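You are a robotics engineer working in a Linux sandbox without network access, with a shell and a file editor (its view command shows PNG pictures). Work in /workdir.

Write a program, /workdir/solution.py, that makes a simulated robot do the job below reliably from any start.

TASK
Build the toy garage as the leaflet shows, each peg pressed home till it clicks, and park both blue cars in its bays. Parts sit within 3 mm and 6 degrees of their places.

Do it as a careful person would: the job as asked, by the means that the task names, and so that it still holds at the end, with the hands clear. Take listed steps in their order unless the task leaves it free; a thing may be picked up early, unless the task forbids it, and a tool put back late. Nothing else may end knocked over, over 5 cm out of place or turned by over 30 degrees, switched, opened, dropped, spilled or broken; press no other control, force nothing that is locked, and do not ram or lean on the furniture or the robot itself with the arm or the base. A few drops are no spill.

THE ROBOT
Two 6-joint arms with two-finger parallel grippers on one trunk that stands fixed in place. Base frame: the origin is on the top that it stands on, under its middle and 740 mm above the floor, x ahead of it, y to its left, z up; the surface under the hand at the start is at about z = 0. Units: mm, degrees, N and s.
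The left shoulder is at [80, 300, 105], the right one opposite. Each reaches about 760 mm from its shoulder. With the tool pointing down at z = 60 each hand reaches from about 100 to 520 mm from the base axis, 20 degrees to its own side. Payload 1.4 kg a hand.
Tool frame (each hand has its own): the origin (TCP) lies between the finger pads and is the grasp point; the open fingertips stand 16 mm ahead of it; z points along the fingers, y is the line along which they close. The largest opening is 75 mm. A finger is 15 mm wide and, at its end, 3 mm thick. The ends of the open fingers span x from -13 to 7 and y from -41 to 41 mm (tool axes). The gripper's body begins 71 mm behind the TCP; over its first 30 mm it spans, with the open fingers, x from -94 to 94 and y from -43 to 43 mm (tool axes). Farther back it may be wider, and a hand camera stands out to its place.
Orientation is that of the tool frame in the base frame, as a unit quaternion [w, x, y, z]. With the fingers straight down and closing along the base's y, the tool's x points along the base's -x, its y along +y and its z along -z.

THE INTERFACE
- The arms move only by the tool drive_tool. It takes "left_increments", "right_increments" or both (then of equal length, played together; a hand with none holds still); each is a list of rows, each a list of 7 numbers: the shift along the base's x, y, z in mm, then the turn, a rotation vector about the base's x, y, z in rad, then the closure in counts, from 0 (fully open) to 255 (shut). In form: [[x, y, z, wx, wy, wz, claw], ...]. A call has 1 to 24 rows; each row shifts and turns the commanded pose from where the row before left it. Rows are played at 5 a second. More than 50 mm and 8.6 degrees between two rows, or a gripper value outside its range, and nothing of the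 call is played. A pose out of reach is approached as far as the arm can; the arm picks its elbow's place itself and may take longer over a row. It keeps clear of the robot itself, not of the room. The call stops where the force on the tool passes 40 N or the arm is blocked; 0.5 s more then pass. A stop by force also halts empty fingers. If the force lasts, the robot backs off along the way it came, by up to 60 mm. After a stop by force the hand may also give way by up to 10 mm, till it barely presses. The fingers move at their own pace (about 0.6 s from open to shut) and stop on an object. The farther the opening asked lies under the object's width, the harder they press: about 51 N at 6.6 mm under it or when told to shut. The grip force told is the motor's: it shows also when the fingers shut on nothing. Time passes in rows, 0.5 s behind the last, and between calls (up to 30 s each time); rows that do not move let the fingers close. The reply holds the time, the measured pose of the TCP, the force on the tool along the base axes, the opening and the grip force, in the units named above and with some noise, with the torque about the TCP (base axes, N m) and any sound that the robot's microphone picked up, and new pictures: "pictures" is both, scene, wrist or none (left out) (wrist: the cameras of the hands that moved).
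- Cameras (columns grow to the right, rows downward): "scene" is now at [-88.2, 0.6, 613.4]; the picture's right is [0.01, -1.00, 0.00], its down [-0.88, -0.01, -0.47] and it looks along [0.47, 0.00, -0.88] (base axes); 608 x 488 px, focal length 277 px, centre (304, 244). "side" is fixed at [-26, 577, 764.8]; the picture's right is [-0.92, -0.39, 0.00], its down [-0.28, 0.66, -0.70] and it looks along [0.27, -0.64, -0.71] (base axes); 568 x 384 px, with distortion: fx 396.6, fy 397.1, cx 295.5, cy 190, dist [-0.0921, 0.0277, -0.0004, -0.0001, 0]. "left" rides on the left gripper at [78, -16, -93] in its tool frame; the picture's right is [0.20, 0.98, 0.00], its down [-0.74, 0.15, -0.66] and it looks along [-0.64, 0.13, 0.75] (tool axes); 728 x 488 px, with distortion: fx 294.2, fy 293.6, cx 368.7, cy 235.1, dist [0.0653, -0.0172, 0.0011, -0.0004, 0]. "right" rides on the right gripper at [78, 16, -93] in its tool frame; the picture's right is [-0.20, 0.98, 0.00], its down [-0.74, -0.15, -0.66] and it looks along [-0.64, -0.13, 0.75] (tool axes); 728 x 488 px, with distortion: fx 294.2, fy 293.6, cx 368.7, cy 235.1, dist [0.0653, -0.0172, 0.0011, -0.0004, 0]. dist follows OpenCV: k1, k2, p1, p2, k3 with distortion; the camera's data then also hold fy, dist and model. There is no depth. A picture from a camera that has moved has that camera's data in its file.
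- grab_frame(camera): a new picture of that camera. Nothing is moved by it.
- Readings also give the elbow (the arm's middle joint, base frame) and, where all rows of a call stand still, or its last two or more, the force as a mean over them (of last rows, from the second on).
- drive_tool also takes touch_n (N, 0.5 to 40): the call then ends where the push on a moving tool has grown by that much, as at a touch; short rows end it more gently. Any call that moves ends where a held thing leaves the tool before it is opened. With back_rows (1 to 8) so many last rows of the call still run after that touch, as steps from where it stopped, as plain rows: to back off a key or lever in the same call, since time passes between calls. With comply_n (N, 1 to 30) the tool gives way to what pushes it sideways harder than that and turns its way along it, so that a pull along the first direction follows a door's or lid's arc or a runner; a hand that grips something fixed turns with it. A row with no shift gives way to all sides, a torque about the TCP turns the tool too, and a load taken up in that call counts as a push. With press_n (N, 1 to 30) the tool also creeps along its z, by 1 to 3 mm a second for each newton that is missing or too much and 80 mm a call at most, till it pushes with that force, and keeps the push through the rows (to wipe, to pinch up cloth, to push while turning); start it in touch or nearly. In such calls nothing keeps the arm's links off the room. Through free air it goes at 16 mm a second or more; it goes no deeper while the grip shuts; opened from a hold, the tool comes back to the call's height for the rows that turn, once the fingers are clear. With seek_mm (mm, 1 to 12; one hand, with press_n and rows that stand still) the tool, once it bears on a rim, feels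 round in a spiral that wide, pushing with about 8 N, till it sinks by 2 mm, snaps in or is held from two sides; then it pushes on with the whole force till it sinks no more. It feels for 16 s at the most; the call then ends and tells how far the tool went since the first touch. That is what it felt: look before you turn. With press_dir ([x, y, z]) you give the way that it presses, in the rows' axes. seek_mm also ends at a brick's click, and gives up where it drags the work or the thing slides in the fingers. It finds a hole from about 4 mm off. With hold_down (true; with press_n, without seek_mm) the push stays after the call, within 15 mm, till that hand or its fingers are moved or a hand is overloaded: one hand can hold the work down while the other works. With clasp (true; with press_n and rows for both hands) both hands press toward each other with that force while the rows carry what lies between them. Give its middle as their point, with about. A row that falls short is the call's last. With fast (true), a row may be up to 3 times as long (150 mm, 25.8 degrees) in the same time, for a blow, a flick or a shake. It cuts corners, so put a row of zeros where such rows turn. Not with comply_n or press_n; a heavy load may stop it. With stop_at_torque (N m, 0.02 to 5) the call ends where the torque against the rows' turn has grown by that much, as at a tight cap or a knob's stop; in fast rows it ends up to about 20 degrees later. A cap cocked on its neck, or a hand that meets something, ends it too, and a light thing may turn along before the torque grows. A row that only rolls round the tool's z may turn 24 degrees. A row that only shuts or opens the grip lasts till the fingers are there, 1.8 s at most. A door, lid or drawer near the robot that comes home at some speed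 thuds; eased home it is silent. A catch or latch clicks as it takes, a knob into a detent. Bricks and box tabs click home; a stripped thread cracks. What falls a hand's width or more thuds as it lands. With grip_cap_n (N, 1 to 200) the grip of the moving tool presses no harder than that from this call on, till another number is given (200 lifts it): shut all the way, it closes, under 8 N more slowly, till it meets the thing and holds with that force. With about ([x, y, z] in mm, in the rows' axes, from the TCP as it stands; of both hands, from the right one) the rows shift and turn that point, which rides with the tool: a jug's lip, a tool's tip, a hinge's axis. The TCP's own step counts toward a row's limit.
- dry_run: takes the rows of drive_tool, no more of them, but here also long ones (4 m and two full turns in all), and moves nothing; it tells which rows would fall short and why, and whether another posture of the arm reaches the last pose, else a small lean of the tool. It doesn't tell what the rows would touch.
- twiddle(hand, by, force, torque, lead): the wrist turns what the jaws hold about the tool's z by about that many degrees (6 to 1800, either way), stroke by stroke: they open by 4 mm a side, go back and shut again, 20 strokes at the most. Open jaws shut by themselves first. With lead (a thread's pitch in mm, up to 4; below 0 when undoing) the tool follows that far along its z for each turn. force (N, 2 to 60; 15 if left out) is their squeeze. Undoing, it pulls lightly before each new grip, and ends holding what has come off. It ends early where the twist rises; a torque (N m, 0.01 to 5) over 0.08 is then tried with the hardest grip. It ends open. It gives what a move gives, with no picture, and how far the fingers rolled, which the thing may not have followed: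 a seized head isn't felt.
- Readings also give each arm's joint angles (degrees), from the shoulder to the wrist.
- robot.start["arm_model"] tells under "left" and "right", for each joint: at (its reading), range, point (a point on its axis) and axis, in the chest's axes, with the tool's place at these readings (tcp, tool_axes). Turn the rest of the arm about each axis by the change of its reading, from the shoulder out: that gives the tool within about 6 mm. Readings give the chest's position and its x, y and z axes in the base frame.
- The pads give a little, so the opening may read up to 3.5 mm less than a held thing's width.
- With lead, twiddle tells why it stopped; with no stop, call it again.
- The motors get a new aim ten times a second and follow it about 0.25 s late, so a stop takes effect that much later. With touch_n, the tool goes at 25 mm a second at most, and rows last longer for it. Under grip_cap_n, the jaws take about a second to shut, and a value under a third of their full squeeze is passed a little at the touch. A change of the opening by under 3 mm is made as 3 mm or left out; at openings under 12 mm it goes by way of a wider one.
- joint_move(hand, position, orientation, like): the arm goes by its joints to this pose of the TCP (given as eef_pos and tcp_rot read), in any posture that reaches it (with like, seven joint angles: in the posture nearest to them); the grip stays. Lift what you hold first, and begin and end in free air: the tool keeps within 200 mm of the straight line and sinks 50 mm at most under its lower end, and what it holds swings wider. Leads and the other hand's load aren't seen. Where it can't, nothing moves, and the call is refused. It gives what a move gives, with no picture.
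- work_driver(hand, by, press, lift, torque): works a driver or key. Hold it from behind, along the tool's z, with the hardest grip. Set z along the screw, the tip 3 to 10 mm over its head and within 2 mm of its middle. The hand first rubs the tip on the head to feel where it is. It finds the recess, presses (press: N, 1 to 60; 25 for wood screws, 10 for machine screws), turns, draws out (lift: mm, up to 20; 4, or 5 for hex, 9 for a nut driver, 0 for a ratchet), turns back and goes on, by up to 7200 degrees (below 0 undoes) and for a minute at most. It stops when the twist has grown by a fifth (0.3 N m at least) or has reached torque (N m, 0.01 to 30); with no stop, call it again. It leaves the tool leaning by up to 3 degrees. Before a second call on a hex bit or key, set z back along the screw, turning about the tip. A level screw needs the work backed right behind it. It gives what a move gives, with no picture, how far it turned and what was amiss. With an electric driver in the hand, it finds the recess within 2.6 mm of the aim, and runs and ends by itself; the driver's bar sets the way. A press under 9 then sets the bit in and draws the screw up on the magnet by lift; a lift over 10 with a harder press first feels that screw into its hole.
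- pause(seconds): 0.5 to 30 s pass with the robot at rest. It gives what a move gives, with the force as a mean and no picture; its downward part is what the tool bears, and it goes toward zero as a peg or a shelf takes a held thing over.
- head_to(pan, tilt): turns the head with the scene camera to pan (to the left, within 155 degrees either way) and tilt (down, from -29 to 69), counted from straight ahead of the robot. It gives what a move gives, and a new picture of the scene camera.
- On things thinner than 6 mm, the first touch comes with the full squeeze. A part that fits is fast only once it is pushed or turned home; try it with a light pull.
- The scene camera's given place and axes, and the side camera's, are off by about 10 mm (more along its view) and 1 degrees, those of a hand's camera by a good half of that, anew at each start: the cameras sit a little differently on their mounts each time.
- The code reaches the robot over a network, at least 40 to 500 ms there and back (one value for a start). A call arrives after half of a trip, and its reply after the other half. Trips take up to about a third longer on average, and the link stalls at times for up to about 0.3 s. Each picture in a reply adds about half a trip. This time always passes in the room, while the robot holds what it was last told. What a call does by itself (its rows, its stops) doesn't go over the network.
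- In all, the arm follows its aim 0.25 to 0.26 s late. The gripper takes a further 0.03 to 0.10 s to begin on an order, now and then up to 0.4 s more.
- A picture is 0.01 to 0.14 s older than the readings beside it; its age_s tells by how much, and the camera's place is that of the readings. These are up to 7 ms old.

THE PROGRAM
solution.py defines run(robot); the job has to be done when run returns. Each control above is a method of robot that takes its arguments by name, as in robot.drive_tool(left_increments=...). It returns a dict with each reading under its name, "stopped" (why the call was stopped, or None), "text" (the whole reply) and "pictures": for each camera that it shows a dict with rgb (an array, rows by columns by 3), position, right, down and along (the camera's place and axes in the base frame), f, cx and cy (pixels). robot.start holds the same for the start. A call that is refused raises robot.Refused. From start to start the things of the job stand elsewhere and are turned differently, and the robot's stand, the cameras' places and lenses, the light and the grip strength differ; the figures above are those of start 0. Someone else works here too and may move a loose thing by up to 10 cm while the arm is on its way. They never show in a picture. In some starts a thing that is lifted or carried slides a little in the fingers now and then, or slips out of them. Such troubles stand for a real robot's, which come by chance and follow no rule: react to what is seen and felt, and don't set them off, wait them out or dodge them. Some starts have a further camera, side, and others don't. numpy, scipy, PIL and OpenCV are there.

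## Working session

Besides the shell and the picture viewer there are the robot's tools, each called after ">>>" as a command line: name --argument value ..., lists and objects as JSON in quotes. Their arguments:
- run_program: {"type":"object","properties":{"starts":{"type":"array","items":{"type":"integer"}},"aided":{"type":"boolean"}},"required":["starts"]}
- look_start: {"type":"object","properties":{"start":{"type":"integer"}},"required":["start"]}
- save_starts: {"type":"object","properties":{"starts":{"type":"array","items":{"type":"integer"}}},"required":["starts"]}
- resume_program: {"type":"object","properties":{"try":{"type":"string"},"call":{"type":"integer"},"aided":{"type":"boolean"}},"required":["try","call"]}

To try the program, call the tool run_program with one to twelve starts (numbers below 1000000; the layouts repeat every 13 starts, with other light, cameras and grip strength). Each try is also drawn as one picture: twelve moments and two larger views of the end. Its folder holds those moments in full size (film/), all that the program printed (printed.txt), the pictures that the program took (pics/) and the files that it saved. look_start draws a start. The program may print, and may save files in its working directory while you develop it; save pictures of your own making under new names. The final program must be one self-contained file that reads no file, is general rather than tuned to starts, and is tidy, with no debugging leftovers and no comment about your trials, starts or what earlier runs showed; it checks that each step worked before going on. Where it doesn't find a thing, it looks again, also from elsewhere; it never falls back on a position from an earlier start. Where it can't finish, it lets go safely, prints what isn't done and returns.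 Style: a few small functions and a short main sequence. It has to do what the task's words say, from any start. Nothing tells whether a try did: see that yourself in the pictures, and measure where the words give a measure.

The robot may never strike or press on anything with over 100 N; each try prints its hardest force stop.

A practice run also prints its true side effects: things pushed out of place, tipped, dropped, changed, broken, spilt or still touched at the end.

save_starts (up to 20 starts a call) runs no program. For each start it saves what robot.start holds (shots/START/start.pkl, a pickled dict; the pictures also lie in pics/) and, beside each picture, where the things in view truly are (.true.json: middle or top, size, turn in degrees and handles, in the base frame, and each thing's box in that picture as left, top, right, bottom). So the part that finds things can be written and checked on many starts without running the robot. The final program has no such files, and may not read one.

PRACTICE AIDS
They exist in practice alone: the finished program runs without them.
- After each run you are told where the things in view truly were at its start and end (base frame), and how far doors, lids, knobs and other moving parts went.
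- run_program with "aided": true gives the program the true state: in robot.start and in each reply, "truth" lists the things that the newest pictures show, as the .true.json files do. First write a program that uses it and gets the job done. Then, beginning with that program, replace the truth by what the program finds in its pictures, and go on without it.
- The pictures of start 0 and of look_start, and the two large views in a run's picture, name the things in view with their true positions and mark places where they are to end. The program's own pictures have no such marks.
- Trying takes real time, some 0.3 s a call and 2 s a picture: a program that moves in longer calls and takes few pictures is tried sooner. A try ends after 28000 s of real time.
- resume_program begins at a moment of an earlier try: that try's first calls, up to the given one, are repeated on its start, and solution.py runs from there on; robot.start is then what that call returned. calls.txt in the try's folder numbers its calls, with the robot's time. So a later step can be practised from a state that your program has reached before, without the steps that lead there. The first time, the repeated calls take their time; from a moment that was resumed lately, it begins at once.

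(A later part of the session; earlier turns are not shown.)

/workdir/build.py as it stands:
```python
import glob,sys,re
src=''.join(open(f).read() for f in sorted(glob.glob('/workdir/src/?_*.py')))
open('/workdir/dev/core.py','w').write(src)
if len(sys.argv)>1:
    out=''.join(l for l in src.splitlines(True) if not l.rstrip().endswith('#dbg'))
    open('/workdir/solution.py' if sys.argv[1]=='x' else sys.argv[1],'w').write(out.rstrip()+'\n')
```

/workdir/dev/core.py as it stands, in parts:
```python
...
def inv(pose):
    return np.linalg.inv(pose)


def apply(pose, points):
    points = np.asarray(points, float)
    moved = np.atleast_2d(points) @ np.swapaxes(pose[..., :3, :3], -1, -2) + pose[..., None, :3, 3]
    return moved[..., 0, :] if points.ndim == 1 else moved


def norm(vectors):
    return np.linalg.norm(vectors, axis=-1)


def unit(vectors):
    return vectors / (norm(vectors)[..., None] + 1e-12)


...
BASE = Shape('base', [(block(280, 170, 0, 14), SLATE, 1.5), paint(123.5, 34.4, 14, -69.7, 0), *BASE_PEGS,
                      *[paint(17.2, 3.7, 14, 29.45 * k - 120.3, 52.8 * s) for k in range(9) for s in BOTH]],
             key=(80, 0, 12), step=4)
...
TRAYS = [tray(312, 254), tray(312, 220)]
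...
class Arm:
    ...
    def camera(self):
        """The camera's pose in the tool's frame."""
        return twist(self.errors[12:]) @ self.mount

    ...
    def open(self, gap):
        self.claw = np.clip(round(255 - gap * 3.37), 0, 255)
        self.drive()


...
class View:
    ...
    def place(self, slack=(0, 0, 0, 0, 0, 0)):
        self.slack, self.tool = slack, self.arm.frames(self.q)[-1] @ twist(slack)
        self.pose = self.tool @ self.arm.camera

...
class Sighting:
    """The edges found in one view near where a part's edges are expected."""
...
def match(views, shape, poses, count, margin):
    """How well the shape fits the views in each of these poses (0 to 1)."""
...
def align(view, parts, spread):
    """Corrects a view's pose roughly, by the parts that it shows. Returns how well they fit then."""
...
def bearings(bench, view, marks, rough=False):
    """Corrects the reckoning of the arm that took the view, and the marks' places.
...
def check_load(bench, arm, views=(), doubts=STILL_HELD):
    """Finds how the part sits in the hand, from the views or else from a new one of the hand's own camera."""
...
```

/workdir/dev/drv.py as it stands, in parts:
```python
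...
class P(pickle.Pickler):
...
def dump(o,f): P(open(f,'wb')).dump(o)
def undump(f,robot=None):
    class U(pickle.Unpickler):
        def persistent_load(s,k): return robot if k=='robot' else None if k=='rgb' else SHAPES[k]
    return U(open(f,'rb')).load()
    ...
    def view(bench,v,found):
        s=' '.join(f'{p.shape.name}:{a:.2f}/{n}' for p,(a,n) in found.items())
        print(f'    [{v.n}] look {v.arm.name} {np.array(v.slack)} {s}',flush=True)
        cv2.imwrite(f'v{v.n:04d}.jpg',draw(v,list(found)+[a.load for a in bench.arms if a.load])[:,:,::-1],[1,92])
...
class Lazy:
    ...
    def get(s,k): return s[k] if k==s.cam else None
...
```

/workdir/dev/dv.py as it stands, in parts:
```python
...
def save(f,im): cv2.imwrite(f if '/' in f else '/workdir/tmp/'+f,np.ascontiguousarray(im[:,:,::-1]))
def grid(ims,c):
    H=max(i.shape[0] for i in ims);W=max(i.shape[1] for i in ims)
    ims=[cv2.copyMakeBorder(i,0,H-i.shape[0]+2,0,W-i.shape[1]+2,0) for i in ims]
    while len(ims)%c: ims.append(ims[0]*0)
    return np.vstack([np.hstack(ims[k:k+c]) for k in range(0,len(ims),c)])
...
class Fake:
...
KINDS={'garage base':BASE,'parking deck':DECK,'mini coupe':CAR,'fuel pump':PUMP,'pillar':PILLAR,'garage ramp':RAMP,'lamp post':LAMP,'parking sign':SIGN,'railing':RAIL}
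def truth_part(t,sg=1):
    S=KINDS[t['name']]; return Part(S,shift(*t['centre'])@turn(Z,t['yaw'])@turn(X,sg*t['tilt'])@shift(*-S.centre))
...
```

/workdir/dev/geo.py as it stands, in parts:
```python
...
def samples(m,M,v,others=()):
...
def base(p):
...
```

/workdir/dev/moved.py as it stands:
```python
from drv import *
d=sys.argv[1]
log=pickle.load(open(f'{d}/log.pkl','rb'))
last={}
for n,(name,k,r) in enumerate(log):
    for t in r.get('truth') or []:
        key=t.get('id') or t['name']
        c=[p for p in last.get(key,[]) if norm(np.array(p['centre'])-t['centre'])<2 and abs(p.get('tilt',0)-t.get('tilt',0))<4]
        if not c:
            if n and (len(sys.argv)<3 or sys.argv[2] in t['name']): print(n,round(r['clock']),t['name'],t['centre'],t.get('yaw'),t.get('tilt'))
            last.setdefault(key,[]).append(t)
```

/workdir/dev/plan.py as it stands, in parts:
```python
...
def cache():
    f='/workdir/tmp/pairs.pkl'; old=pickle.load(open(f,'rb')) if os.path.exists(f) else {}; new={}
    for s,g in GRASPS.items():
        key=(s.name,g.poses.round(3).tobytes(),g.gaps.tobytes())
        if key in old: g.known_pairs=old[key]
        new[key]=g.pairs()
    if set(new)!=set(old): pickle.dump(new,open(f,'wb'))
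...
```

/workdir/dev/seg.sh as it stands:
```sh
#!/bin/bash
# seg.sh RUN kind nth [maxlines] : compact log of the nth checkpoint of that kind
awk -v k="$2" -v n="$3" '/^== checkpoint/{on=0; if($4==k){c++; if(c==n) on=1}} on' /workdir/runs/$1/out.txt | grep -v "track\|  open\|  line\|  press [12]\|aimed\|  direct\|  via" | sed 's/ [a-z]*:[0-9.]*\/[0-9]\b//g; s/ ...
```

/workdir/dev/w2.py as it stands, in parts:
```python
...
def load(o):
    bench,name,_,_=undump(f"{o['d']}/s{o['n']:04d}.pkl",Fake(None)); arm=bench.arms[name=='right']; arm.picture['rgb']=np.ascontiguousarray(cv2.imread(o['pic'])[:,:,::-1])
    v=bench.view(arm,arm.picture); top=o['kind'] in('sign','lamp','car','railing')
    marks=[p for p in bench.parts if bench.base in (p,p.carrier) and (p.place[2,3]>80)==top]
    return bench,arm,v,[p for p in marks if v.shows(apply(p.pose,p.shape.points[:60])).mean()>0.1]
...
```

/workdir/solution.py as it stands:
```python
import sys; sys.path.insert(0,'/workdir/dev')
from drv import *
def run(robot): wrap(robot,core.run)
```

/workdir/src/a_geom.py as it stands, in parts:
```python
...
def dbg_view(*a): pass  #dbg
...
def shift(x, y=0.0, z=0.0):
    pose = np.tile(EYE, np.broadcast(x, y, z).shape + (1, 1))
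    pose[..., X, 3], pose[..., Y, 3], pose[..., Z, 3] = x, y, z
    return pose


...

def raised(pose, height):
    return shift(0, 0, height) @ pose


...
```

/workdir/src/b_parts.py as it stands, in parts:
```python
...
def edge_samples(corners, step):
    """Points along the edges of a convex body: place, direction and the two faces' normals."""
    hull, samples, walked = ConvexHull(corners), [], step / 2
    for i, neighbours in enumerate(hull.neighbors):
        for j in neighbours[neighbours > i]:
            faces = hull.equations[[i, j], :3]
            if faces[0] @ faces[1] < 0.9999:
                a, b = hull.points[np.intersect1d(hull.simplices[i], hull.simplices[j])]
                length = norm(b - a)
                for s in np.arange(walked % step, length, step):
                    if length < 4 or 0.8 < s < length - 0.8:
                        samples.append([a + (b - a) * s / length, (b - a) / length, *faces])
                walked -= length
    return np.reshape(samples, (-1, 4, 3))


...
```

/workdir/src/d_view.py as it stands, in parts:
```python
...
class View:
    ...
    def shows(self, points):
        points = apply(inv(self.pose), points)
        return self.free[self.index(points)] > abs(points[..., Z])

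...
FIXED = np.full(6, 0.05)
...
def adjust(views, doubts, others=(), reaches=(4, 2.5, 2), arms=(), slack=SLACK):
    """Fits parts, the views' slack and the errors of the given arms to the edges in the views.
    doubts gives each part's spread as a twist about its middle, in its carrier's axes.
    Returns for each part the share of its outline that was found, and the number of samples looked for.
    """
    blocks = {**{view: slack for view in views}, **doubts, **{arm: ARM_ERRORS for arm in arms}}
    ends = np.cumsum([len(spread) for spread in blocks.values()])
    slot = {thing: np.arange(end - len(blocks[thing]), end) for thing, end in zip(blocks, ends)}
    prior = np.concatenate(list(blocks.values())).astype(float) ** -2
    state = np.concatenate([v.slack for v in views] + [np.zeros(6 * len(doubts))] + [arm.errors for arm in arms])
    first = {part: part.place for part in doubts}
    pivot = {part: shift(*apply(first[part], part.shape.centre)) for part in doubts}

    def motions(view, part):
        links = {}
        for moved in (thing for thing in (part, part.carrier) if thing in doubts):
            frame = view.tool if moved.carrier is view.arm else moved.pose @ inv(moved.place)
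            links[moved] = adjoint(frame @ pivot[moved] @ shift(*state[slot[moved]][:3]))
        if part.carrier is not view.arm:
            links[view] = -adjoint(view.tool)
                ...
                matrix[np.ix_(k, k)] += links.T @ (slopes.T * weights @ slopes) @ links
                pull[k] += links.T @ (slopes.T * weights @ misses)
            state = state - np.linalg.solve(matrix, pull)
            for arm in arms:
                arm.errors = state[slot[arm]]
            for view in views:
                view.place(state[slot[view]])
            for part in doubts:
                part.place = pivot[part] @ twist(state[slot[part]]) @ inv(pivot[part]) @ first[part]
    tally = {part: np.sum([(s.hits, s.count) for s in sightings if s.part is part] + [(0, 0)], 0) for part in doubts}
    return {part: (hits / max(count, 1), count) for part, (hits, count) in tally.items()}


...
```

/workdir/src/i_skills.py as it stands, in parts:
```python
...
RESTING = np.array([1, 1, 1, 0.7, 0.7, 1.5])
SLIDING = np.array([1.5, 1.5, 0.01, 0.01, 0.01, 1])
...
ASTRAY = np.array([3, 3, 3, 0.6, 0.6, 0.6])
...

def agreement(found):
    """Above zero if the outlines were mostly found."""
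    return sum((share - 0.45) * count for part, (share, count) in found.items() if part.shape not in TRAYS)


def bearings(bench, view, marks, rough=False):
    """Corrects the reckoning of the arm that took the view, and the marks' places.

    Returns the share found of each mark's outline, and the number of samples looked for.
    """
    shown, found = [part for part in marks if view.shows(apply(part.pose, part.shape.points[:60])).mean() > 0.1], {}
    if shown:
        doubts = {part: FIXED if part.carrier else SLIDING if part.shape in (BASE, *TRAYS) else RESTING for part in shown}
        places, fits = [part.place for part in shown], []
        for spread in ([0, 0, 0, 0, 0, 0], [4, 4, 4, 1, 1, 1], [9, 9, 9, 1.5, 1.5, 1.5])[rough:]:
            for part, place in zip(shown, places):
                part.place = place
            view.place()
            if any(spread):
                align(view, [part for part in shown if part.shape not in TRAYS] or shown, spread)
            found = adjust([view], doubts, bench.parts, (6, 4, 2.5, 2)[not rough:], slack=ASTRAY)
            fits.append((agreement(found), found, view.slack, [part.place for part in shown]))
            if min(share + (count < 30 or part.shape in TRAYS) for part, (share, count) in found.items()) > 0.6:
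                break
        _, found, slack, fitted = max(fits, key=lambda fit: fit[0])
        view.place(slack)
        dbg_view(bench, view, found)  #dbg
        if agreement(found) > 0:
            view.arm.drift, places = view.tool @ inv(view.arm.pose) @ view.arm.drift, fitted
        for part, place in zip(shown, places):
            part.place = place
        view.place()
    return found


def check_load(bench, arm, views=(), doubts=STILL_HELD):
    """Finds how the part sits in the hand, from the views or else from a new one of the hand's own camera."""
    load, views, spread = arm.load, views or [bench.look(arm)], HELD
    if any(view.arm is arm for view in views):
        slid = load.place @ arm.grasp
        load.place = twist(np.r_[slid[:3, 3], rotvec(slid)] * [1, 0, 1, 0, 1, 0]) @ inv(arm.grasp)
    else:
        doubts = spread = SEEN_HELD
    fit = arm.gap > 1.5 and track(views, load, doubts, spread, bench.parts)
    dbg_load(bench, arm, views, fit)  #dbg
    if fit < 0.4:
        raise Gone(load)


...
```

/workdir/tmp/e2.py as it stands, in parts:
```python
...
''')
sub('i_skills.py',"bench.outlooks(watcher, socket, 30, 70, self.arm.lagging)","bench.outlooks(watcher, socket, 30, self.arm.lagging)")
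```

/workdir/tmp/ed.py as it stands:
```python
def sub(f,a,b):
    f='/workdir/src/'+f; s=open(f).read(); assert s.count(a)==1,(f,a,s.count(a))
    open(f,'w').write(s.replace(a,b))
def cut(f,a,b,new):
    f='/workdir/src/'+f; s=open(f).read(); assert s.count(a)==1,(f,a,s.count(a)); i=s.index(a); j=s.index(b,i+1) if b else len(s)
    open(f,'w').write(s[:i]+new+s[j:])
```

```bash
cd /workdir; dev/seg.sh 023_start18 pillar 1 70; echo; dev/seg.sh 023_start18 pillar 4 20; dev/seg.sh 023_start18 sign 1 20; dev/seg.sh 023_start18 car 1 30
```

```text
== checkpoint 473 pillar cpu 59 clock 852.2
pick pillar [464.38 -20.1 45.44] left 232 [0.5 -0.01 -0.86]
 [477] look left [0.97 -1.35 -0.6 -0.1 0.6 0.28] pillar:0.99/113 pillar:0.97/61 pillar:1.00/75 lamp:1.00/23 lamp:1.00/58 
 [480] look left [-1.33 0.45 -0.05 0.08 -0.2 -0.05] pillar:0.80/89 pillar:0.94/65 pillar:1.00/75 lamp:0.35/23 lamp:0.72/57 
 at grasp [0.8 0.39 0.22 -0.1 -0.1 -0.13] [-2.6 1.9 -0.4]
 gap 17.3 18 [-1.3 0.1 -0.1]
 [487] load left 0.92 slid [1.16 -0.05 -2.17 0.54 -2.14 -0.42] truth-mine [-2.43 -0.58 -1.28] tilt 1/2
seat left [0.04 -0.47 -0.88] [0.06 -0.54 55.22 111.74 111.2 -27.02]
 [490] look left [-0.69 -0.55 -3.18 0.03 0.72 -0.02] base:0.92/77
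 [490] load left 0.91 slid [1.54 -0.13 -2.4 0.16 -2.56 -0.42] truth-mine [-1.14 1.82 -3.05] tilt 3/1
 off [2.66 3.69 39.06] [0.89 -0.5 1.11]
 [493] look left [-0.29 -0.09 -0.46 -0.03 0.26 0.02] base:0.83/83
 [493] load left 0.91 slid [1.64 -0.16 -2.52 -0.02 -2.68 -0.55] truth-mine [-1.14 1.82 -3.48] tilt 2/0
 off [1.33 0.17 14.48] [0.16 -0.05 0.05]
 pecked [0.91 0.24 12.31] [-3.8 1.2 4.8]
 jiggled [4.46 -2.92 12.26] [-1.7 0.4 4.5]
 [498] look left [-0.56 0.46 -0.15 -0.14 -0.2 0.07] base:0.88/76
 [498] load left 0.87 slid [1.76 -0.23 -2.68 0.01 -2.46 -0.38] truth-mine [-1.32 1.79 -2.74] tilt 1/0
 off [5.09 -3.27 12.74] [-0.36 0.01 -0.19]
 [500] look left [0.41 -0.6 0.61 -0.02 0.49 -0.06] base:0.92/74
 [500] load left 0.88 slid [1.59 -0.21 -2.71 -0.09 -2.52 -0.41] truth-mine [-2.31 2.51 -3.6 ] tilt 1/0
 off [6.36 -3.45 19.6 ] [-0.11 -0.43 0.07]
 pecked [0.84 0.03 11.8 ] [-3.2 1.5 5.1]
 jiggled [1.26 -1.83 11.88] [-2.6 0.3 5.8]
 [506] look left [-0.32 0.43 -0.83 0.05 -0.6 0.04] base:0.85/80
 [506] load left 0.89 slid [1.61 -0.23 -2.78 -0.26 -2.52 -0.53] truth-mine [-1.86 1.67 -2.79] tilt 2/1
 off [1.91 -2.37 12.79] [-0.3 0.92 0.13]
 [508] look left [0.75 -0.08 1.06 0.08 0.14 -0.05] base:0.87/79
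 [508] load left 0.87 slid [1.54 -0.22 -2.78 -0.12 -2.14 -0.43] truth-mine [-1.79 2. -3.44] tilt 2/1
 off [0.71 -1.68 16.45] [0.19 1.27 0.01]
 pecked [-0.43 1.21 11.53] [-2.6 0.9 4.3]
 jiggled [-0.09 0.44 11.64] [-1.8 -0.7 5.3]
 [516] look left [0.16 0.95 1.19 0.4 -1.42 0. ] base:0.93/80
 [516] load left 0.89 slid [1.49 -0.21 -2.71 -0.23 -2.53 -0.3 ] truth-mine [-0.93 1.09 -0.37] tilt 3/3
 off [0.76 -2.4 10.42] [-1.04 2.5 0.14]
 watcher 409 [-8.49 -230.89 120. ] 0.725
 [523] look right [1.79 -0.2 0.99 -0.16 0.32 0.17] base:0.92/210 pump:0.80/107 pump:0.82/105
 [524] look left [0.65 -3.05 -0.39 0.51 1.04 -0.26] base:0.80/81
 [524] load left 0.67 slid [1.54 -0.21 -2.72 -0.33 -2.4 -0.29] truth-mine [-5.17 1.44 -1.92] tilt 3/3
 off [-2.68 -1.59 26.97] [0. 2.77 -0.16]
 [525] look right [0.02 -0.57 -0.16 -0.14 -0. 0.09] base:0.90/213 pump:0.80/107 pump:0.82/105
 [526] look left [-0.25 -0.17 -0.01 -0. 0.09 0.06] base:0.80/81
 [526] load left 0.67 slid [0.73 0.02 -2.16 -0.03 -1.39 -0.22] truth-mine [-5.03 0.61 -2.1 ] tilt 3/3
 off [-2.63 -1.67 27.16] [1.04 2.98 -0.35]
 pecked [0.16 0.39 10.63] [-3.2 0.7 4.6]
 jiggled [2.29 -2.56 10.69] [-1.2 -1.2 5.2]
 [536] look right [-0.26 -0.16 0.09 0.06 -0.02 -0.14] base:0.87/194 pump:0.79/107 pump:0.81/105
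 [537] look left [-0.85 -0.41 -1.04 -0.28 -0.09 0.17] base:0.77/81
 [537] load left 0.68 slid [0.59 0.01 -2.35 -0.02 -0.96 -0.39] truth-mine [-4.94 1.06 -2.24] tilt 1/1
 off [2.11 -2.42 12.24] [0.74 0.64 -1.2 ]
 [540] look right [-0.05 -0.11 0.03 -0.01 0.01 -0.02] base:0.86/200 pump:0.83/107 pump:0.81/105
 [541] look left [0.49 -0.22 1.02 -0.01 0.26 -0.02] base:0.74/82
 [541] load left 0.66 slid [-0. 0.26 -1.38 0.17 -0.42 -0.24] truth-mine [-4.82 0.71 -1.84] tilt 1/2
 off [1.04 -2.22 13.86] [1.5 0.94 -1.29]
 pecked [0.17 0.32 10.49] [-2.9 0.2 4.4]
 jiggled [3.4 -2.31 10.13] [-0.5 0. 5.4]
 [546] look right [0.08 -0.02 0.15 0.04 -0.02 -0.04] base:0.89/193 pump:0.80/107 pump:0.81/105
 [547] look left [-1.09 -0.19 -1.54 -0.1 -0.01 -0.02] base:0.75/77
 [547] load left 0.65 slid [-0.7 0.49 -0.93 0.43 0.54 -0.34] truth-mine [-4.17 -0.27 -1.89] tilt 1/3
 off [3.31 -2.47 11.94] [2.49 1.54 -0.15]
 [550] look right [-0.03 0.03 -0.24 -0.02 0.04 0.05] base:0.91/199 pump:0.80/107 pump:0.80/105
 [551] look left [0.73 -0.04 -0.02 0.4 0.92 -0.1 ] base:0.76/76
 [551] load left 0.63 slid [-0.95 0.56 -0.81 0.6 0.81 -0.18] truth-mine [-4.35 -0.36 -3.34] tilt 1/4
 off [3.96 -1.82 17.43] [3.51 1.82 -0.68]
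 pecked [0.59 0.85 11.84] [-3.6 1.9 6.1]
 jiggled [0.64 0.43 12.05] [-1.6 0.9 4.2]
 [558] look right [0. 0.01 0.05 -0.01 -0. -0.05] base:0.87/190 pump:0.79/107 pump:0.81/105
 [559] look left [0.05 -0.01 -1.04 -0.13 -0.26 0.2 ] base:0.70/84
 [559] load left 0.64 slid [-0.12 0.24 -1.69 0.21 -0.11 -0.34] truth-mine [-4.45 1.4 -3.23] tilt 3/3
 off [0.7 1.07 13.29] [-0.49 3.22 -0.54]

== checkpoint 671 pillar cpu 71 clock 1182.8
pick pillar [464.36 -137.45 44.75] left 230 [0. -0.7 -0.71]
 [675] look left [0.31 0.03 2.72 0.55 0.96 -0.23] pillar:1.00/68 lamp:0.89/46 pillar:1.00/13 
 [678] look left [0.75 1.83 -0.6 0.11 -0.05 0.03] pillar:0.64/59 lamp:0.84/43 pillar:0.94/18 
the left hand has met something
== checkpoint 1014 sign cpu 96 clock 1781.9
pick sign [327.41 -194.29 34.93] left 93 [0.5 0.01 -0.87]
 [1020] look left [-1.13 1.37 2.84 0.3 0.06 0.05] car:0.78/147 sign:1.00/23 railing:0.94/53 railing:0.97/59 
 [1023] look left [0.16 0.41 -1.11 0.26 0.5 0.06] car:0.74/162 sign:1.00/62 railing:1.00/46 railing:0.89/47
 at grasp [-0.16 -0.56 0.13 -0.73 0.05 0.35] [-0.2 -0.6 0.5]
 gap 19.1 13 [0.6 -1. -0.5]
a sign is not where it was
 search [340. -184.33 15. ] 1 {'sign': 1} 0
 search [380. -264.33 15. ] 1 {'sign': 1} 0
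 search [327.66 -194.17 37.31] 1 {'sign': 1} 1
== checkpoint 1226 car cpu 111 clock 2144.8
pick car [237.53 -50.96 16.7 ] left 0 [-0. -0. -1.]
 [1230] look left [-0.43 -2.07 -0.22 0.26 0.71 -0.08] car:0.86/114 railing:0.98/175 railing:0.91/107 
 [1233] look left [0.28 1.38 0.46 -0.04 -0.02 -0.19] car:0.78/105 railing:0.99/156 railing:0.92/77 
 at grasp [0.83 -0.48 -0.57 -0.27 -0.13 0.27] [-1.1 0.2 -0.1]
 gap 31.0 30 [-0.1 0.5 -0.3]
 [1243] load left 0.84 slid [-1.1 0.49 -0.12 0.44 0.61 -0.15] truth-mine [-2.31 -2.16 0.4 ] tilt 0/0
hand over 67 [-35.48 29.91 81.57 59.79 -42.87 -94.04]
 [1248] load left 0.81 slid [-1.25 0.6 0.07 0.4 0.37 -0.15] truth-mine [-1.36 -1.87 -0.15] tilt 44/44
 [1252] look right [-0.09 3.45 -9.27 0.58 3.96 -0.41] car:0.70/61
 [1255] look right [-0.88 -0.59 3.27 0.2 0.47 0.05] car:0.66/74
 at grasp [-1.32 -0.14 -0.28 0.04 -0.1 0.06] [-0.2 -0.1 -0.3]
 gap 38.9 32 [0.4 -0.6 0.1]
the right hand has missed
```

```bash
cd /workdir; cat dev/dv.py; python - <<'E'
import pickle
log=pickle.load(open('/workdir/runs/023_start18/log.pkl','rb'))
for t in log[490][2]['truth'][:3]: print(t)
E
```

```text
import os; os.environ['OMP_NUM_THREADS']='1'; os.environ['OPENBLAS_NUM_THREADS']='1'
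import pickle, time, json, sys
from core import *
import core
cv2.setNumThreads(1)
np.set_printoptions(precision=2, suppress=True, linewidth=190)
def save(f,im): cv2.imwrite(f if '/' in f else '/workdir/tmp/'+f,np.ascontiguousarray(im[:,:,::-1]))
def grid(ims,c):
    H=max(i.shape[0] for i in ims);W=max(i.shape[1] for i in ims)
    ims=[cv2.copyMakeBorder(i,0,H-i.shape[0]+2,0,W-i.shape[1]+2,0) for i in ims]
    while len(ims)%c: ims.append(ims[0]*0)
    return np.vstack([np.hstack(ims[k:k+c]) for k in range(0,len(ims),c)])
def draw(v,parts,k=1,mask=True):
    im=v.rgb.copy()
    if mask: m=v.free<110; im[m]=im[m]//2+np.array([40,0,40],np.uint8)
    im=cv2.resize(im,None,fx=k,fy=k,interpolation=cv2.INTER_CUBIC)
    for p in parts:
        pts,al,col,out=visible_edges(v,p,parts)
        for u,o in zip(v.pixel(pts),out): cv2.circle(im,tuple(np.round((u+.5)*k-.5).astype(int)),int(k>1.5),(0,255,255) if o==1 else (255,0,255) if o>.2 else (255,255,0),-1)
    return im
class Fake:
    def __init__(s,r): s.start=r
KINDS={'garage base':BASE,'parking deck':DECK,'mini coupe':CAR,'fuel pump':PUMP,'pillar':PILLAR,'garage ramp':RAMP,'lamp post':LAMP,'parking sign':SIGN,'railing':RAIL}
def truth_part(t,sg=1):
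    S=KINDS[t['name']]; return Part(S,shift(*t['centre'])@turn(Z,t['yaw'])@turn(X,sg*t['tilt'])@shift(*-S.centre))
def six(M): return np.r_[M[:3,3],rotvec(M)]
class Spy:
    """Wraps the robot; logs each call."""
    def __init__(s,robot,keep=True):
        s.r=robot; s.start=robot.start; s.Refused=robot.Refused; s.log=[('start',{},robot.start)]; s.keep=keep; s.n=0; s.truth=robot.start.get('truth'); s.last=robot.start
    def __getattr__(s,name):
        f=getattr(s.r,name)
        def g(**k):
            r=f(**k); s.n+=1
            if name=='dry_run': s.log.append((name,{},dict(text=r['text'],pictures={}))); return r
            s.last=r
            if r.get('truth'): s.truth=r['truth']
            s.log.append((name,k,r if s.keep else dict(r,pictures={c:dict(p,rgb=None) for c,p in r['pictures'].items()}))); return r
        return g
class Replay:
    def __init__(s,log): s.log=log; s.k=0; s.start=log[0][2]
    def __getattr__(s,name):
        def g(**k):
            s.k+=1; assert s.log[s.k][0]==name,(s.k,name,s.log[s.k][0]); return s.log[s.k][2]
        return g
import glob
def truth_of(s): return json.load(open(glob.glob(f'/workdir/shots/{s%13}/pics/*scene*true.json')[0]))['things']
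def rebuild(log):
    bench=Bench(Fake(log[0][2])); views=[]
    for name,k,r in log[1:]:
        if name=='drive_tool':
            for a in bench.arms:
                if a.name+'_increments' in k: a.take(r)
        if k.get('pictures'):
            a=bench.arms['right_increments' in k]; views.append(bench.view(a,a.picture))
        if name=='grab_frame':
            a=bench.arms[k['camera']=='right']; views.append(bench.view(a,r['pictures'][a.name]))
    return bench,views
def compare(parts,T,show=True):
    "rigidly aligned (planar) errors against truth"
    pr=[]
    for p in parts:
        c=[t for t in T if KINDS[t['name']] is p.shape]; t=min(c,key=lambda t:norm(p.centre-t['centre'])); pr.append((p,t))
    A=np.array([p.centre for p,t in pr]); B=np.array([t['centre'] for p,t in pr]); ok=norm(A-B)<35
    a,b=A[ok,:2]-A[ok,:2].mean(0),B[ok,:2]-B[ok,:2].mean(0); ang=np.degrees(np.arctan2((a[:,0]*b[:,1]-a[:,1]*b[:,0]).sum(),(a*b).sum()))
    M=shift(*B[ok,:2].mean(0))@turn(Z,ang)@shift(*-A[ok,:2].mean(0))
    out=[]
    for p,t in pr:
        e=apply(M,p.centre)-t['centre']; d=min(distance_between(p.shape,M@p.pose,truth_part(t,sg).pose[None])[0] for sg in (1,-1))
        out.append((p,e,d))
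        if show: print('  ',p.shape.name,np.round(e,1),round(d,1),np.round(getattr(p,'quality',0),2))
    return out,M
{'name': 'garage base', 'centre': [311.0, 200.0, 12.0], 'size': [280.0, 170.0, 24.0], 'yaw': -176.0, 'tilt': 0, 'foot_top_z': [0.0, 24.0]}
{'name': 'parking deck', 'centre': [384.0, 490.0, 25.0], 'size': [150.0, 164.0, 22.0], 'yaw': 83.0, 'tilt': 0, 'foot_top_z': [14.0, 36.0]}
{'name': 'mini coupe', 'centre': [240.0, -50.0, 17.0], 'size': [66.0, 32.0, 26.0], 'yaw': -90.0, 'tilt': 0, 'foot_top_z': [4.0, 30.0]}
```

```bash
cd /workdir/dev; cat > w4.py <<'E'
# own-view seating error along the line of sight against the in-hand fit
from drv import *
R=[]
for d in sorted(glob.glob(f'/workdir/runs/{sys.argv[1]}_start*')):
    kind=None; phase=None
    for l in open(d+'/out.txt'):
        if l.startswith('== check'): kind=l.split()[3]; phase=None
        elif l.startswith('seat '): phase='seat'; k=0
        elif l.startswith('  watcher'): phase=None
        elif phase and (m:=re.match(r'    \[(\d+)\] load (\w+) (\S+) slid \[(.*?)\] truth-mine \[(.*?)\]',l)):
            k+=1
            if k==2:
                bench,name,_,_=undump(f"{d}/s{int(m[1]):04d}.pkl",Fake(None)); arm=bench.arms[name=='right']; p=arm.load
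                s=unit(apply(p.place,p.shape.centre)-arm.camera[:3,3]); sb=(inv(bench.base.pose)@arm.pose)[:3,:3]@s
                slid=np.array(m[4].split(),float); e=np.array(m[5].split(),float)
                moved=apply(p.place,p.shape.centre)-apply(inv(arm.grasp),p.shape.centre)
                R.append((kind,d[-2:],int(m[1]),e@sb,norm(e-(e@sb)*sb),moved@s,float(m[3]),*e))
for kind in ('pump','pillar','ramp','sign','lamp','car','railing'):
    A=np.array([r[3:] for r in R if r[0]==kind]); 
    print(kind,len(A),'along %.1f+-%.1f across %.1f slid-along %.1f+-%.1f corr %.2f'%(A[:,0].mean(),A[:,0].std(),np.sqrt((A[:,1]**2).mean()),A[:,2].mean(),A[:,2].std(),np.corrcoef(A[:,0],A[:,2])[0,1]),'slope %.2f'%np.polyfit(A[:,2],A[:,0],1)[0],'base frame mean',A[:,4:].mean(0),'sd',A[:,4:].std(0))
    print('   ',' '.join(f'{r[1]}:{r[2]}({r[3]:.1f},{r[5]:.1f})' for r in R if r[0]==kind and abs(r[3])>2))
E
python w4.py 023
```

```text
pump 19 along 0.3+-0.7 across 1.0 slid-along -0.5+-0.8 corr -0.45 slope -0.44 base frame mean [-0.22 -0.14 -0.3 ] sd [0.76 0.44 0.89]
    
pillar 38 along 0.1+-2.3 across 1.4 slid-along -1.7+-1.4 corr -0.39 slope -0.62 base frame mean [-0.09  0.12 -0.22] sd [1.29 1.21 2.01]
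    14:213(8.7,-3.2) 17:330(-3.1,0.6) 17:480(3.4,-1.7) 18:493(3.4,-2.3) 19:208(-2.1,-2.3) 19:283(2.1,-4.2) 21:258(5.8,-1.9) 22:337(-4.0,-1.3)
ramp 5 along 0.8+-1.2 across 1.6 slid-along -0.6+-0.4 corr 0.40 slope 1.36 base frame mean [-0.93  0.09 -1.08] sd [0.8  1.36 0.47]
    18:990(2.0,-0.5)
sign 8 along -0.3+-0.6 across 1.3 slid-along -0.3+-1.0 corr -0.46 slope -0.27 base frame mean [-0.8   0.22  0.56] sd [0.56 0.85 0.41]
    
lamp 17 along -0.3+-1.3 across 2.3 slid-along -0.8+-0.9 corr -0.06 slope -0.08 base frame mean [0.31 0.5  0.3 ] sd [2.11 1.24 0.8 ]
    17:733(-2.6,0.2) 21:723(-2.2,-0.8) 22:594(-2.6,0.3)
car 15 along -1.0+-0.9 across 1.1 slid-along -0.1+-0.7 corr 0.05 slope 0.06 base frame mean [ 0.95 -0.01  0.82] sd [0.81 0.69 0.6 ]
    21:888(-3.1,-1.2)
railing 15 along 0.1+-0.9 across 1.3 slid-along -0.1+-1.9 corr 0.34 slope 0.17 base frame mean [ 0.58 -0.16 -0.33] sd [0.68 0.91 0.86]
    25:1210(-2.8,-0.6)
```

```bash
cd /workdir/dev; cat > q5.py <<'E'
from drv import *
ims=[]
for a in sys.argv[1:]:
    s,n=a.split(':'); im=cv2.imread(f'/workdir/runs/{s if "_" in s else "023_start"+s}/v{int(n):04d}.jpg')[:,:,::-1].copy(); cv2.putText(im,a,(10,25),0,.8,(255,0,0),2); ims.append(im)
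save('m.png',grid(ims,2))
E
python q5.py 14:213 21:258 18:493 22:337; grep -A2 "\[213\] look" ../runs/023_start14/out.txt;grep -A2 "\[258\] look" ../runs/023_start21/out.txt; grep -A2 "\[337\] look" ../runs/023_start22/out.txt
```

```text
    [213] look left [ 0.62 -1.75  0.44 -0.56  0.27  0.12] base:0.78/89
      track pillar [0.81 0.75 0.74 0.74 0.74] [ 0.06 -0.07 -0.08  0.38 -0.07 -0.29]
    [213] load left 0.81 slid [ 1.46 -0.06 -3.88  0.37 -3.01 -0.29] truth-mine [-1.75  5.12 -8.5 ] tilt 1/1
    [258] look left [ 0.75 -0.05  0.99  0.22  0.07 -0.06] base:0.82/95 pump:0.00/16
      track pillar [0.69 0.64 0.62 0.67 0.63] [-0.1   0.08 -0.07  0.39  0.25 -0.22]
    [258] load left 0.69 slid [ 1.24  0.08 -1.9   0.38 -1.13 -0.22] truth-mine [ 0.05  3.42 -5.9 ] tilt 0/1
    [337] look right [ 0.36 -0.37  1.59  0.21  0.18 -0.03] base:0.77/149 pillar:0.58/118 pillar:0.83/41 pillar:0.68/109 pump:0.78/152 pump:0.80/83
      track pillar [0.9  0.83 0.86 0.83 0.76] [-0.03 -0.41  0.03 -0.05  0.1  -0.44]
    [337] load right 0.90 slid [-0.16 -0.42 -1.8  -0.05 -0.33 -0.44] truth-mine [ 3.7  -0.46  1.8 ] tilt 2/0
```

View /workdir/tmp/m.png

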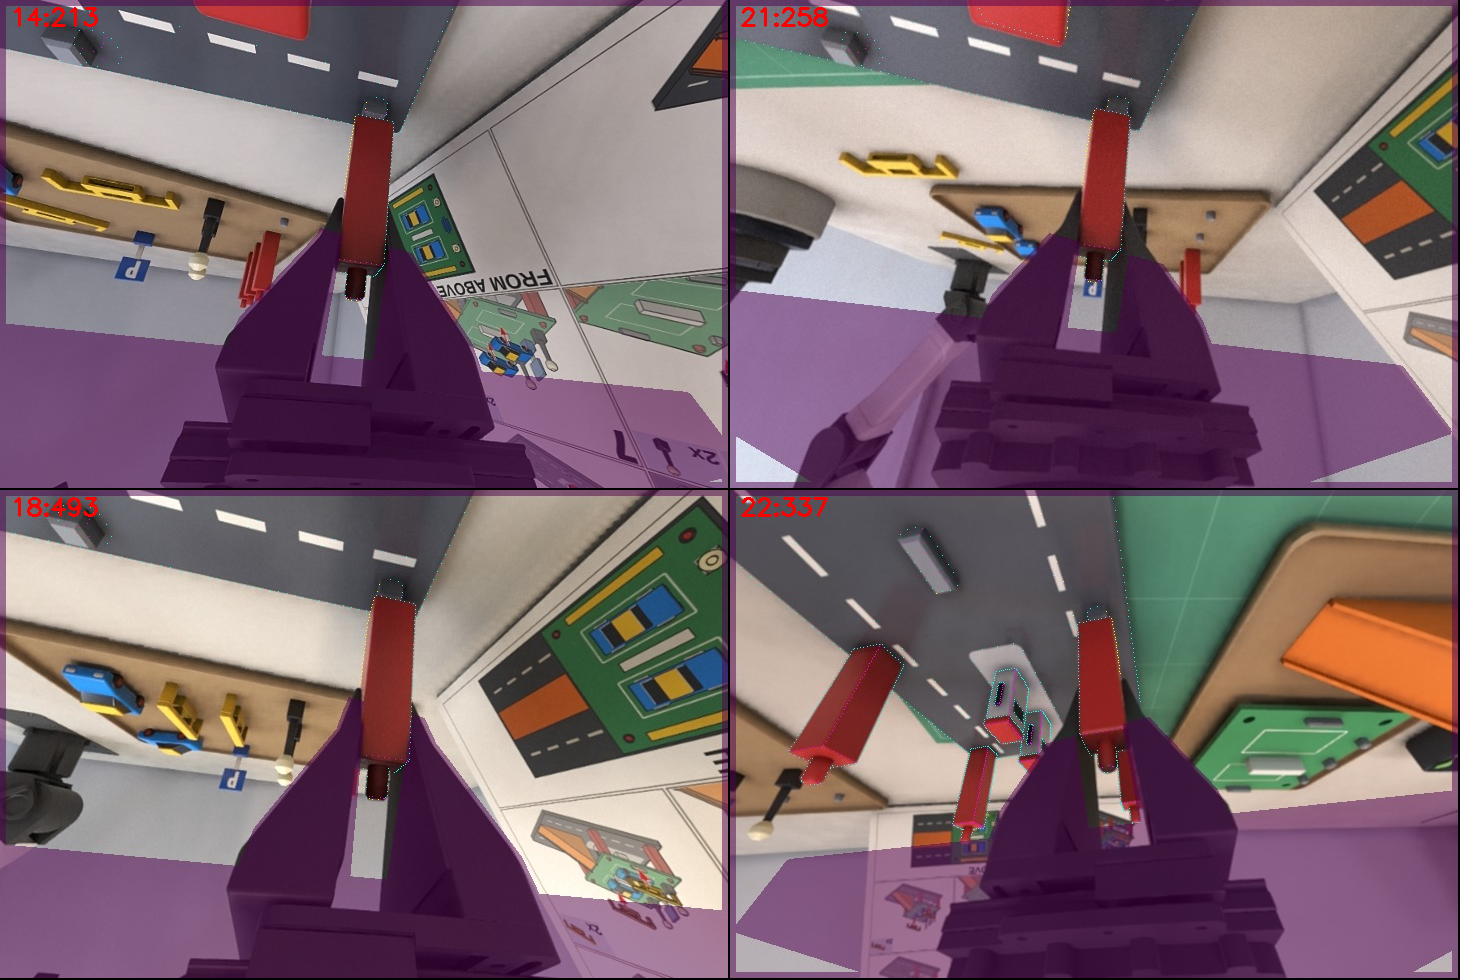

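```bash
cd /workdir; cp -r src tmp/src_023; cp dev/core.py tmp/core_023.py; cat tmp/ed.py; cd dev; cat > w5.py <<'E'
# bearings on the rough seating looks, against truth
from drv import *
core.dbg=lambda *a:None
def load(o):
    bench,name,_,_=undump(f"{o['d']}/s{o['n']:04d}.pkl",Fake(None)); arm=bench.arms[name=='right']; arm.picture['rgb']=np.ascontiguousarray(cv2.imread(o['pic'])[:,:,::-1])
    v=bench.view(arm,arm.picture); top=o['kind'] in('sign','lamp','car','railing')
    return bench,arm,v,[p for p in bench.parts if bench.base in (p,p.carrier) and (p.place[2,3]>80)==top]
def truth(o,cache={}):
    if o['d'] not in cache: cache.clear(); cache[o['d']]=pickle.load(open(o['d']+'/log.pkl','rb'))
    return cache[o['d']][o['n']][2].get('truth')
def error(bench,load,T):
    tb=[t for t in T if t['name']=='garage base']; c=[t for t in T if KINDS.get(t['name']) is load.shape]
    if tb and c:
        t=min(c,key=lambda t:norm(load.centre-t['centre'])); return apply(inv(truth_part(tb[0]).pose),t['centre'])-apply(inv(bench.base.pose),load.centre)
if __name__=='__main__':
    L=[o for o in pickle.load(open('/workdir/tmp/looks023.pkl','rb')) if o['phase']=='seat' and o['rough'] and o['own']][int(sys.argv[1])::2]; R=[]
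    for o in L:
        bench,arm,v,marks=load(o); t=time.time(); f=bearings(bench,v,marks,True); t=time.time()-t
        c=sum(Sighting(v,p,bench.parts,2).closeness for p in marks); check_load(bench,arm,[v]) if sys.argv[3:] else 0
        e=error(bench,arm.load,truth(o))
        if e is not None: R.append((o['d'][-2:],o['n'],o['kind'],e,c[0]/max(c[1],1),t))
    pickle.dump(R,open(f'/workdir/tmp/w5_{sys.argv[2]}_{sys.argv[1]}.pkl','wb'))
E
cat > w5.sh <<'E'
cd /workdir/dev; python w5.py 0 $1 $2 & python w5.py 1 $1 $2; wait
python - <<F
import pickle,numpy as np
R=sorted(sum((pickle.load(open(f'/workdir/tmp/w5_$1_{k}.pkl','rb')) for k in (0,1)),[]),key=lambda r:r[:2])
for kind in ('pump','pillar','ramp','sign','lamp','car','railing'):
    A=[r for r in R if r[2]==kind]; e=np.array([np.linalg.norm(r[3]) for r in A])
    print(kind,len(A),'rms %.2f med %.2f score %.3f t %.2f'%(np.sqrt((e**2).mean()),np.median(e),np.mean([r[4] for r in A]),np.mean([r[5] for r in A])),' '.join(f'{r[0]}:{r[1]}({x:.1f},{r[4]:.2f})' for r,x in zip(A,e) if x>3))
F
E
chmod +x w5.sh; ./w5.sh old x
```

```text
def sub(f,a,b):
    f='/workdir/src/'+f; s=open(f).read(); assert s.count(a)==1,(f,a,s.count(a))
    open(f,'w').write(s.replace(a,b))
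def cut(f,a,b,new):
    f='/workdir/src/'+f; s=open(f).read(); assert s.count(a)==1,(f,a,s.count(a)); i=s.index(a); j=s.index(b,i+1) if b else len(s)
    open(f,'w').write(s[:i]+new+s[j:])
pump 22 rms 1.85 med 1.03 score 0.872 t 0.11 18:122(4.4,0.68) 18:266(4.0,0.78) 18:351(4.4,0.76)
pillar 41 rms 2.85 med 1.39 score 0.836 t 0.16 14:210(10.1,0.87) 17:327(3.6,0.81) 17:370(5.3,0.63) 17:477(3.1,0.77) 18:490(3.7,0.94) 19:205(3.0,0.80) 21:255(8.3,0.87) 22:334(3.7,0.79)
ramp 10 rms 5.40 med 2.27 score 0.801 t 0.15 15:648(14.3,0.56) 15:681(6.0,0.58) 22:422(4.9,0.57)
sign 9 rms 8.46 med 1.82 score 0.813 t 0.11 18:1090(25.0,0.78)
lamp 20 rms 3.85 med 2.15 score 0.785 t 0.13 19:753(4.4,0.73) 19:910(10.0,0.68) 22:591(3.4,0.78) 25:700(4.4,0.71) 25:771(5.7,0.68) 25:894(8.3,0.70)
car 20 rms 2.15 med 1.89 score 0.808 t 0.18 18:1321(3.2,0.81) 21:885(4.5,0.80)
railing 16 rms 1.65 med 1.47 score 0.798 t 0.31 
```

```bash
cd /workdir/tmp; cat > e1.py <<'E'
from ed import *
cut('i_skills.py','def agreement(found):','def check_load','''def agreement(found):
    """Above zero if the outlines were mostly found."""
    return sum((share - 0.45) * count for part, (share, count) in found.items() if part.shape not in TRAYS)


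def bearings(bench, view, marks, rough=False):
    """Corrects the reckoning of the arm that took the view, and the marks' places, by the best of several fits.

    Returns the share found of each mark's outline, and the number of samples looked for.
    """
    shown = [part for part in marks if view.shows(apply(part.pose, part.shape.points[:60])).mean() > 0.1]
    doubts = {part: FIXED if part.carrier else SLIDING if part.shape in (BASE, *TRAYS) else RESTING for part in shown}
    solid, places, fits = [part for part in shown if part.shape not in TRAYS] or shown, [part.place for part in shown], []

    def restore(slack, fitted=places):
        view.place(slack)
        for part, place in zip(shown, fitted):
            part.place = place

    def fit(slack, reaches, spread=None):
        restore(slack)
        if spread:
            align(view, solid, spread)
        found = adjust([view], doubts, bench.parts, reaches, slack=ASTRAY)
        close, sought = sum(Sighting(view, part, bench.parts, 2).closeness for part in solid)
        fits.append(((close - norm(view.slack / ASTRAY) ** 2 / 6) / (sought + 1), found, view.slack, [part.place for part in shown]))

    if not shown:
        return {}
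    fit(np.zeros(6), (6, 4, 2.5, 2))
    fit(np.zeros(6), (20, 14, 9, 6, 4, 2.5, 2))
    if rough:
        fit(np.zeros(6), (12, 8, 5, 3, 2), [5, 5, 5, 1, 1, 1])
    for nearer in (-6, 6):
        fit(max(fits, key=first)[2] + np.r_[nearer * view.arm.camera[:3, Z], 0, 0, 0], (14, 9, 6, 4, 2.5, 2))
    _, found, slack, fitted = max(fits, key=first)
    restore(slack, fitted)
    dbg_view(bench, view, found)  #dbg
    if agreement(found) > 0:
        view.arm.drift, places = view.tool @ inv(view.arm.pose) @ view.arm.drift, fitted
    restore(np.zeros(6), places)
    return found


''')
sub('a_geom.py','''def raised(pose, height):''','''def first(values):
    return values[0]


def raised(pose, height):''')
sub('d_view.py',"    first = {part: part.place for part in doubts}\n    pivot = {part: shift(*apply(first[part], part.shape.centre)) for part in doubts}","    before = {part: part.place for part in doubts}\n    pivot = {part: shift(*apply(before[part], part.shape.centre)) for part in doubts}")
sub('d_view.py',"@ inv(pivot[part]) @ first[part]","@ inv(pivot[part]) @ before[part]")
E
python e1.py; cd ..; python build.py; dev/w5.sh a x
```

```text
pump 22 rms 1.05 med 0.95 score 0.899 t 0.23 
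pillar 41 rms 1.79 med 1.28 score 0.850 t 0.40 14:210(3.1,0.97) 17:327(3.6,0.81) 22:334(3.7,0.79)
ramp 10 rms 1.87 med 1.65 score 0.906 t 0.33 
sign 9 rms 8.45 med 1.83 score 0.814 t 0.22 18:1090(25.0,0.78)
lamp 20 rms 2.68 med 1.40 score 0.808 t 0.33 19:910(4.4,0.80) 22:591(3.4,0.77) 25:894(8.1,0.74)
car 20 rms 2.17 med 1.94 score 0.811 t 0.51 18:1321(3.2,0.81) 21:885(4.5,0.80)
railing 16 rms 1.63 med 1.46 score 0.800 t 0.77 
```

```bash
cd /workdir/tmp; cat > e2.py <<'E'
from ed import *
sub('b_parts.py','''                for s in np.arange(walked % step, length, step):
                    if length < 4 or 0.8 < s < length - 0.8:
                        samples.append([a + (b - a) * s / length, (b - a) / length, *faces])
''','''                spots = [s for s in np.arange(walked % step, length, step) if length < 4 or 0.8 < s < length - 0.8]
                for s in spots or [length / 2] * (length > 3.2 and len(corners) <= 16):
                    samples.append([a + (b - a) * s / length, (b - a) / length, *faces])
''')
E
sed -i 's/\* (length > 3.2/* int(length > 3.2/' e2.py; python e2.py; cd ..; python build.py; dev/w5.sh b x; dev/seg.sh 023_start18 sign 2 40
```

```text
pump 22 rms 1.04 med 0.98 score 0.898 t 0.24 
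pillar 41 rms 1.75 med 1.23 score 0.851 t 0.41 14:210(3.2,0.96) 17:327(3.6,0.82) 22:334(3.7,0.80)
ramp 10 rms 1.81 med 1.48 score 0.906 t 0.34 
sign 9 rms 8.43 med 1.82 score 0.815 t 0.22 18:1090(24.9,0.78)
lamp 20 rms 2.64 med 1.40 score 0.809 t 0.34 19:910(4.4,0.81) 22:591(3.4,0.78) 25:894(7.8,0.74)
car 20 rms 2.17 med 1.94 score 0.810 t 0.53 18:1321(3.2,0.81) 21:885(4.5,0.80)
railing 16 rms 1.63 med 1.46 score 0.800 t 0.79 
== checkpoint 1056 sign cpu 102 clock 1864.2
pick sign [327.38 -193.94 37.64] left 93 [0.5 -0. -0.87]
 [1066] look left [-2.04 1.85 1.6 0.79 -0.36 0.65] car:0.72/173 railing:0.95/62 railing:0.97/63  sign:0.96/23
 [1069] look left [1.7 -0.93 1.1 0.23 0.29 -0.05] car:0.72/137 railing:0.98/46 railing:0.80/49 sign:0.95/37
 at grasp [0.51 0.64 -0.67 0.16 0.87 0.16] [-0.3 1. -0.4]
 gap 15.8 13 [-0.9 1.5 -0.1]
 [1079] load left 0.53 slid [-1.01 -0.78 0.84 0.68 0.91 0.35] truth-mine [-0.35 -1.71 -33.56] tilt 0/3
seat left [0.02 -0.49 -0.87] [-0.76 5.78 22.56 110.84 -110.52 27.98]
 watcher 361 [-92.1 -165.93 83.41] 0.825
 [1089] look right [0.02 -1.89 5.06 -0.28 0.28 -0.35] deck:0.73/187
 [1090] look left [-0.67 -0.3 -0.42 0.09 -0.17 -0.3 ] deck:0.63/203
 [1090] load left 0.59 slid [-9.71 0.01 15.59 -0.38 0.08 0.31] truth-mine [-0.65 1.37 -15.96] tilt 1/0
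 off [7.78 8.71 25.46] [0.09 -0.24 -0.85]
 [1093] look right [-0.24 -0.23 0.44 -0.11 0.04 -0.03] deck:0.73/187
 [1094] look left [-0.63 -0.26 0.38 0.04 0.01 -0.06] deck:0.64/193
 [1094] load left 0.89 slid [-18.21 -0.16 29.88 0.5 -1.41 0.39] truth-mine [-0.8 1.48 1.13] tilt 1/1
 off [3.95 6.44 8.38] [1.15 -0.9 0.94]
 pecked [-6.1 -0.56 7.91] [-2.6 1. 2.6]
 jiggled [-5.95 -0.88 8.01] [-2.1 -1.2 2.5]
 [1104] look right [-0.82 0.19 0.09 0.09 -0.15 0.05] deck:0.79/162
 [1105] look left [0.66 -1.87 -0.66 0.23 -0.12 0.41] deck:0.67/203
 [1105] load left 0.89 slid [-18.06 -0.1 29.77 -0.27 -1.23 0.71] truth-mine [0.13 1.39 0.69] tilt 6/5
 off [-3.98 -0.86 8.94] [-3.12 4.19 -0.83]
 [1108] look right [-0.64 -0.24 0.31 -0.06 0.19 0.1 ] deck:0.79/163
 [1109] look left [-0.21 -0.55 0.62 -0.13 -0.09 -0.02] deck:0.68/194
 [1109] load left 0.90 slid [-18.13 -0.03 30. -0.16 -1.18 0.53] truth-mine [0.07 0.77 0.65] tilt 7/7
 off [-9.91 -1.54 17.07] [-3.32 5.87 -0.59]
 pecked [-0.98 -0.36 7.72] [-2.9 1.1 3.2]
 jiggled [-0.96 -0.97 7.82] [-1.2 0.5 2.6]
 [1118] look right [0.12 0.03 0.02 -0.02 -0.02 0.06] deck:0.77/162
 [1119] look left [-0.2 0.56 -1.01 -0.04 0.14 -0.22] deck:0.66/203
 [1119] load left 0.88 slid [-18.05 -0.03 29.83 -0.13 -1.2 0.49] truth-mine [0.05 1.61 0.86] tilt 6/5
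 off [-1.51 -0.27 8.77] [-4.15 3.28 1.33]
 [1121] look right [-0.08 -0.12 0.02 -0.04 -0.02 0. ] deck:0.76/170
 [1122] look left [-0.1 -0.11 0.88 0.01 -0.1 0.12] deck:0.67/200
 [1122] load left 0.88 slid [-18.16 -0.07 30.04 0.02 -1.2 0.5 ] truth-mine [0.88 1.4 1.44] tilt 6/5
 off [-2.78 -0.43 15.2 ] [-4.17 3.47 1.42]
 pecked [-0.22 -0.5 0.57] [-2. 0.7 0.2]
 down [1.05 0.12 0.75] [2. 1.3 1.2]
 [1137] left {'heard': 'snap'}
```

```bash
cd /workdir/dev; cat > q5.py <<'E'
from drv import *
ims=[]
for a in sys.argv[1:]:
    s,n=a.split(':'); d=f'/workdir/runs/{s if "_" in s else "023_start"+s}'; pre='v'
    if n[0]=='h': pre,n='h',n[1:]
    im=cv2.imread(f'{d}/{pre}{int(n):04d}.jpg')[:380,:,::-1].copy(); cv2.putText(im,a,(10,25),0,.8,(255,0,0),2); ims.append(im)
save('m.png',grid(ims,2))
E
python q5.py 18:1023 18:1069 18:h1079 18:h1094; python moved.py ../runs/023_start18 "parking sign" | head -20
```

```text
1078 1906 parking sign [330.0, -194.0, 36.0] -90.0 0
1081 1914 parking sign [459.0, 122.0, 161.0] 36.0 48
1083 1920 parking sign [403.0, 213.0, 171.0] -177.0 6
1085 1922 parking sign [442.0, 215.0, 131.0] -177.0 1
1092 1935 parking sign [438.0, 212.0, 131.0] -175.0 1
1095 1940 parking sign [432.0, 208.0, 130.0] -177.0 1
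1097 1942 parking sign [435.0, 208.0, 141.0] -176.0 1
1098 1944 parking sign [431.0, 206.0, 131.0] -177.0 3
1100 1946 parking sign [434.0, 207.0, 132.0] -177.0 4
1107 1958 parking sign [427.0, 207.0, 139.0] -176.0 7
1111 1963 parking sign [429.0, 207.0, 132.0] -176.0 4
1112 1965 parking sign [432.0, 208.0, 132.0] -176.0 4
1120 1981 parking sign [432.0, 208.0, 137.0] -175.0 6
1124 1986 parking sign [436.0, 209.0, 134.0] -175.0 2
1126 1990 parking sign [433.0, 206.0, 134.0] -176.0 2
1129 1994 parking sign [435.0, 207.0, 123.0] -176.0 4
1133 1999 parking sign [433.0, 207.0, 123.0] -176.0 1
```

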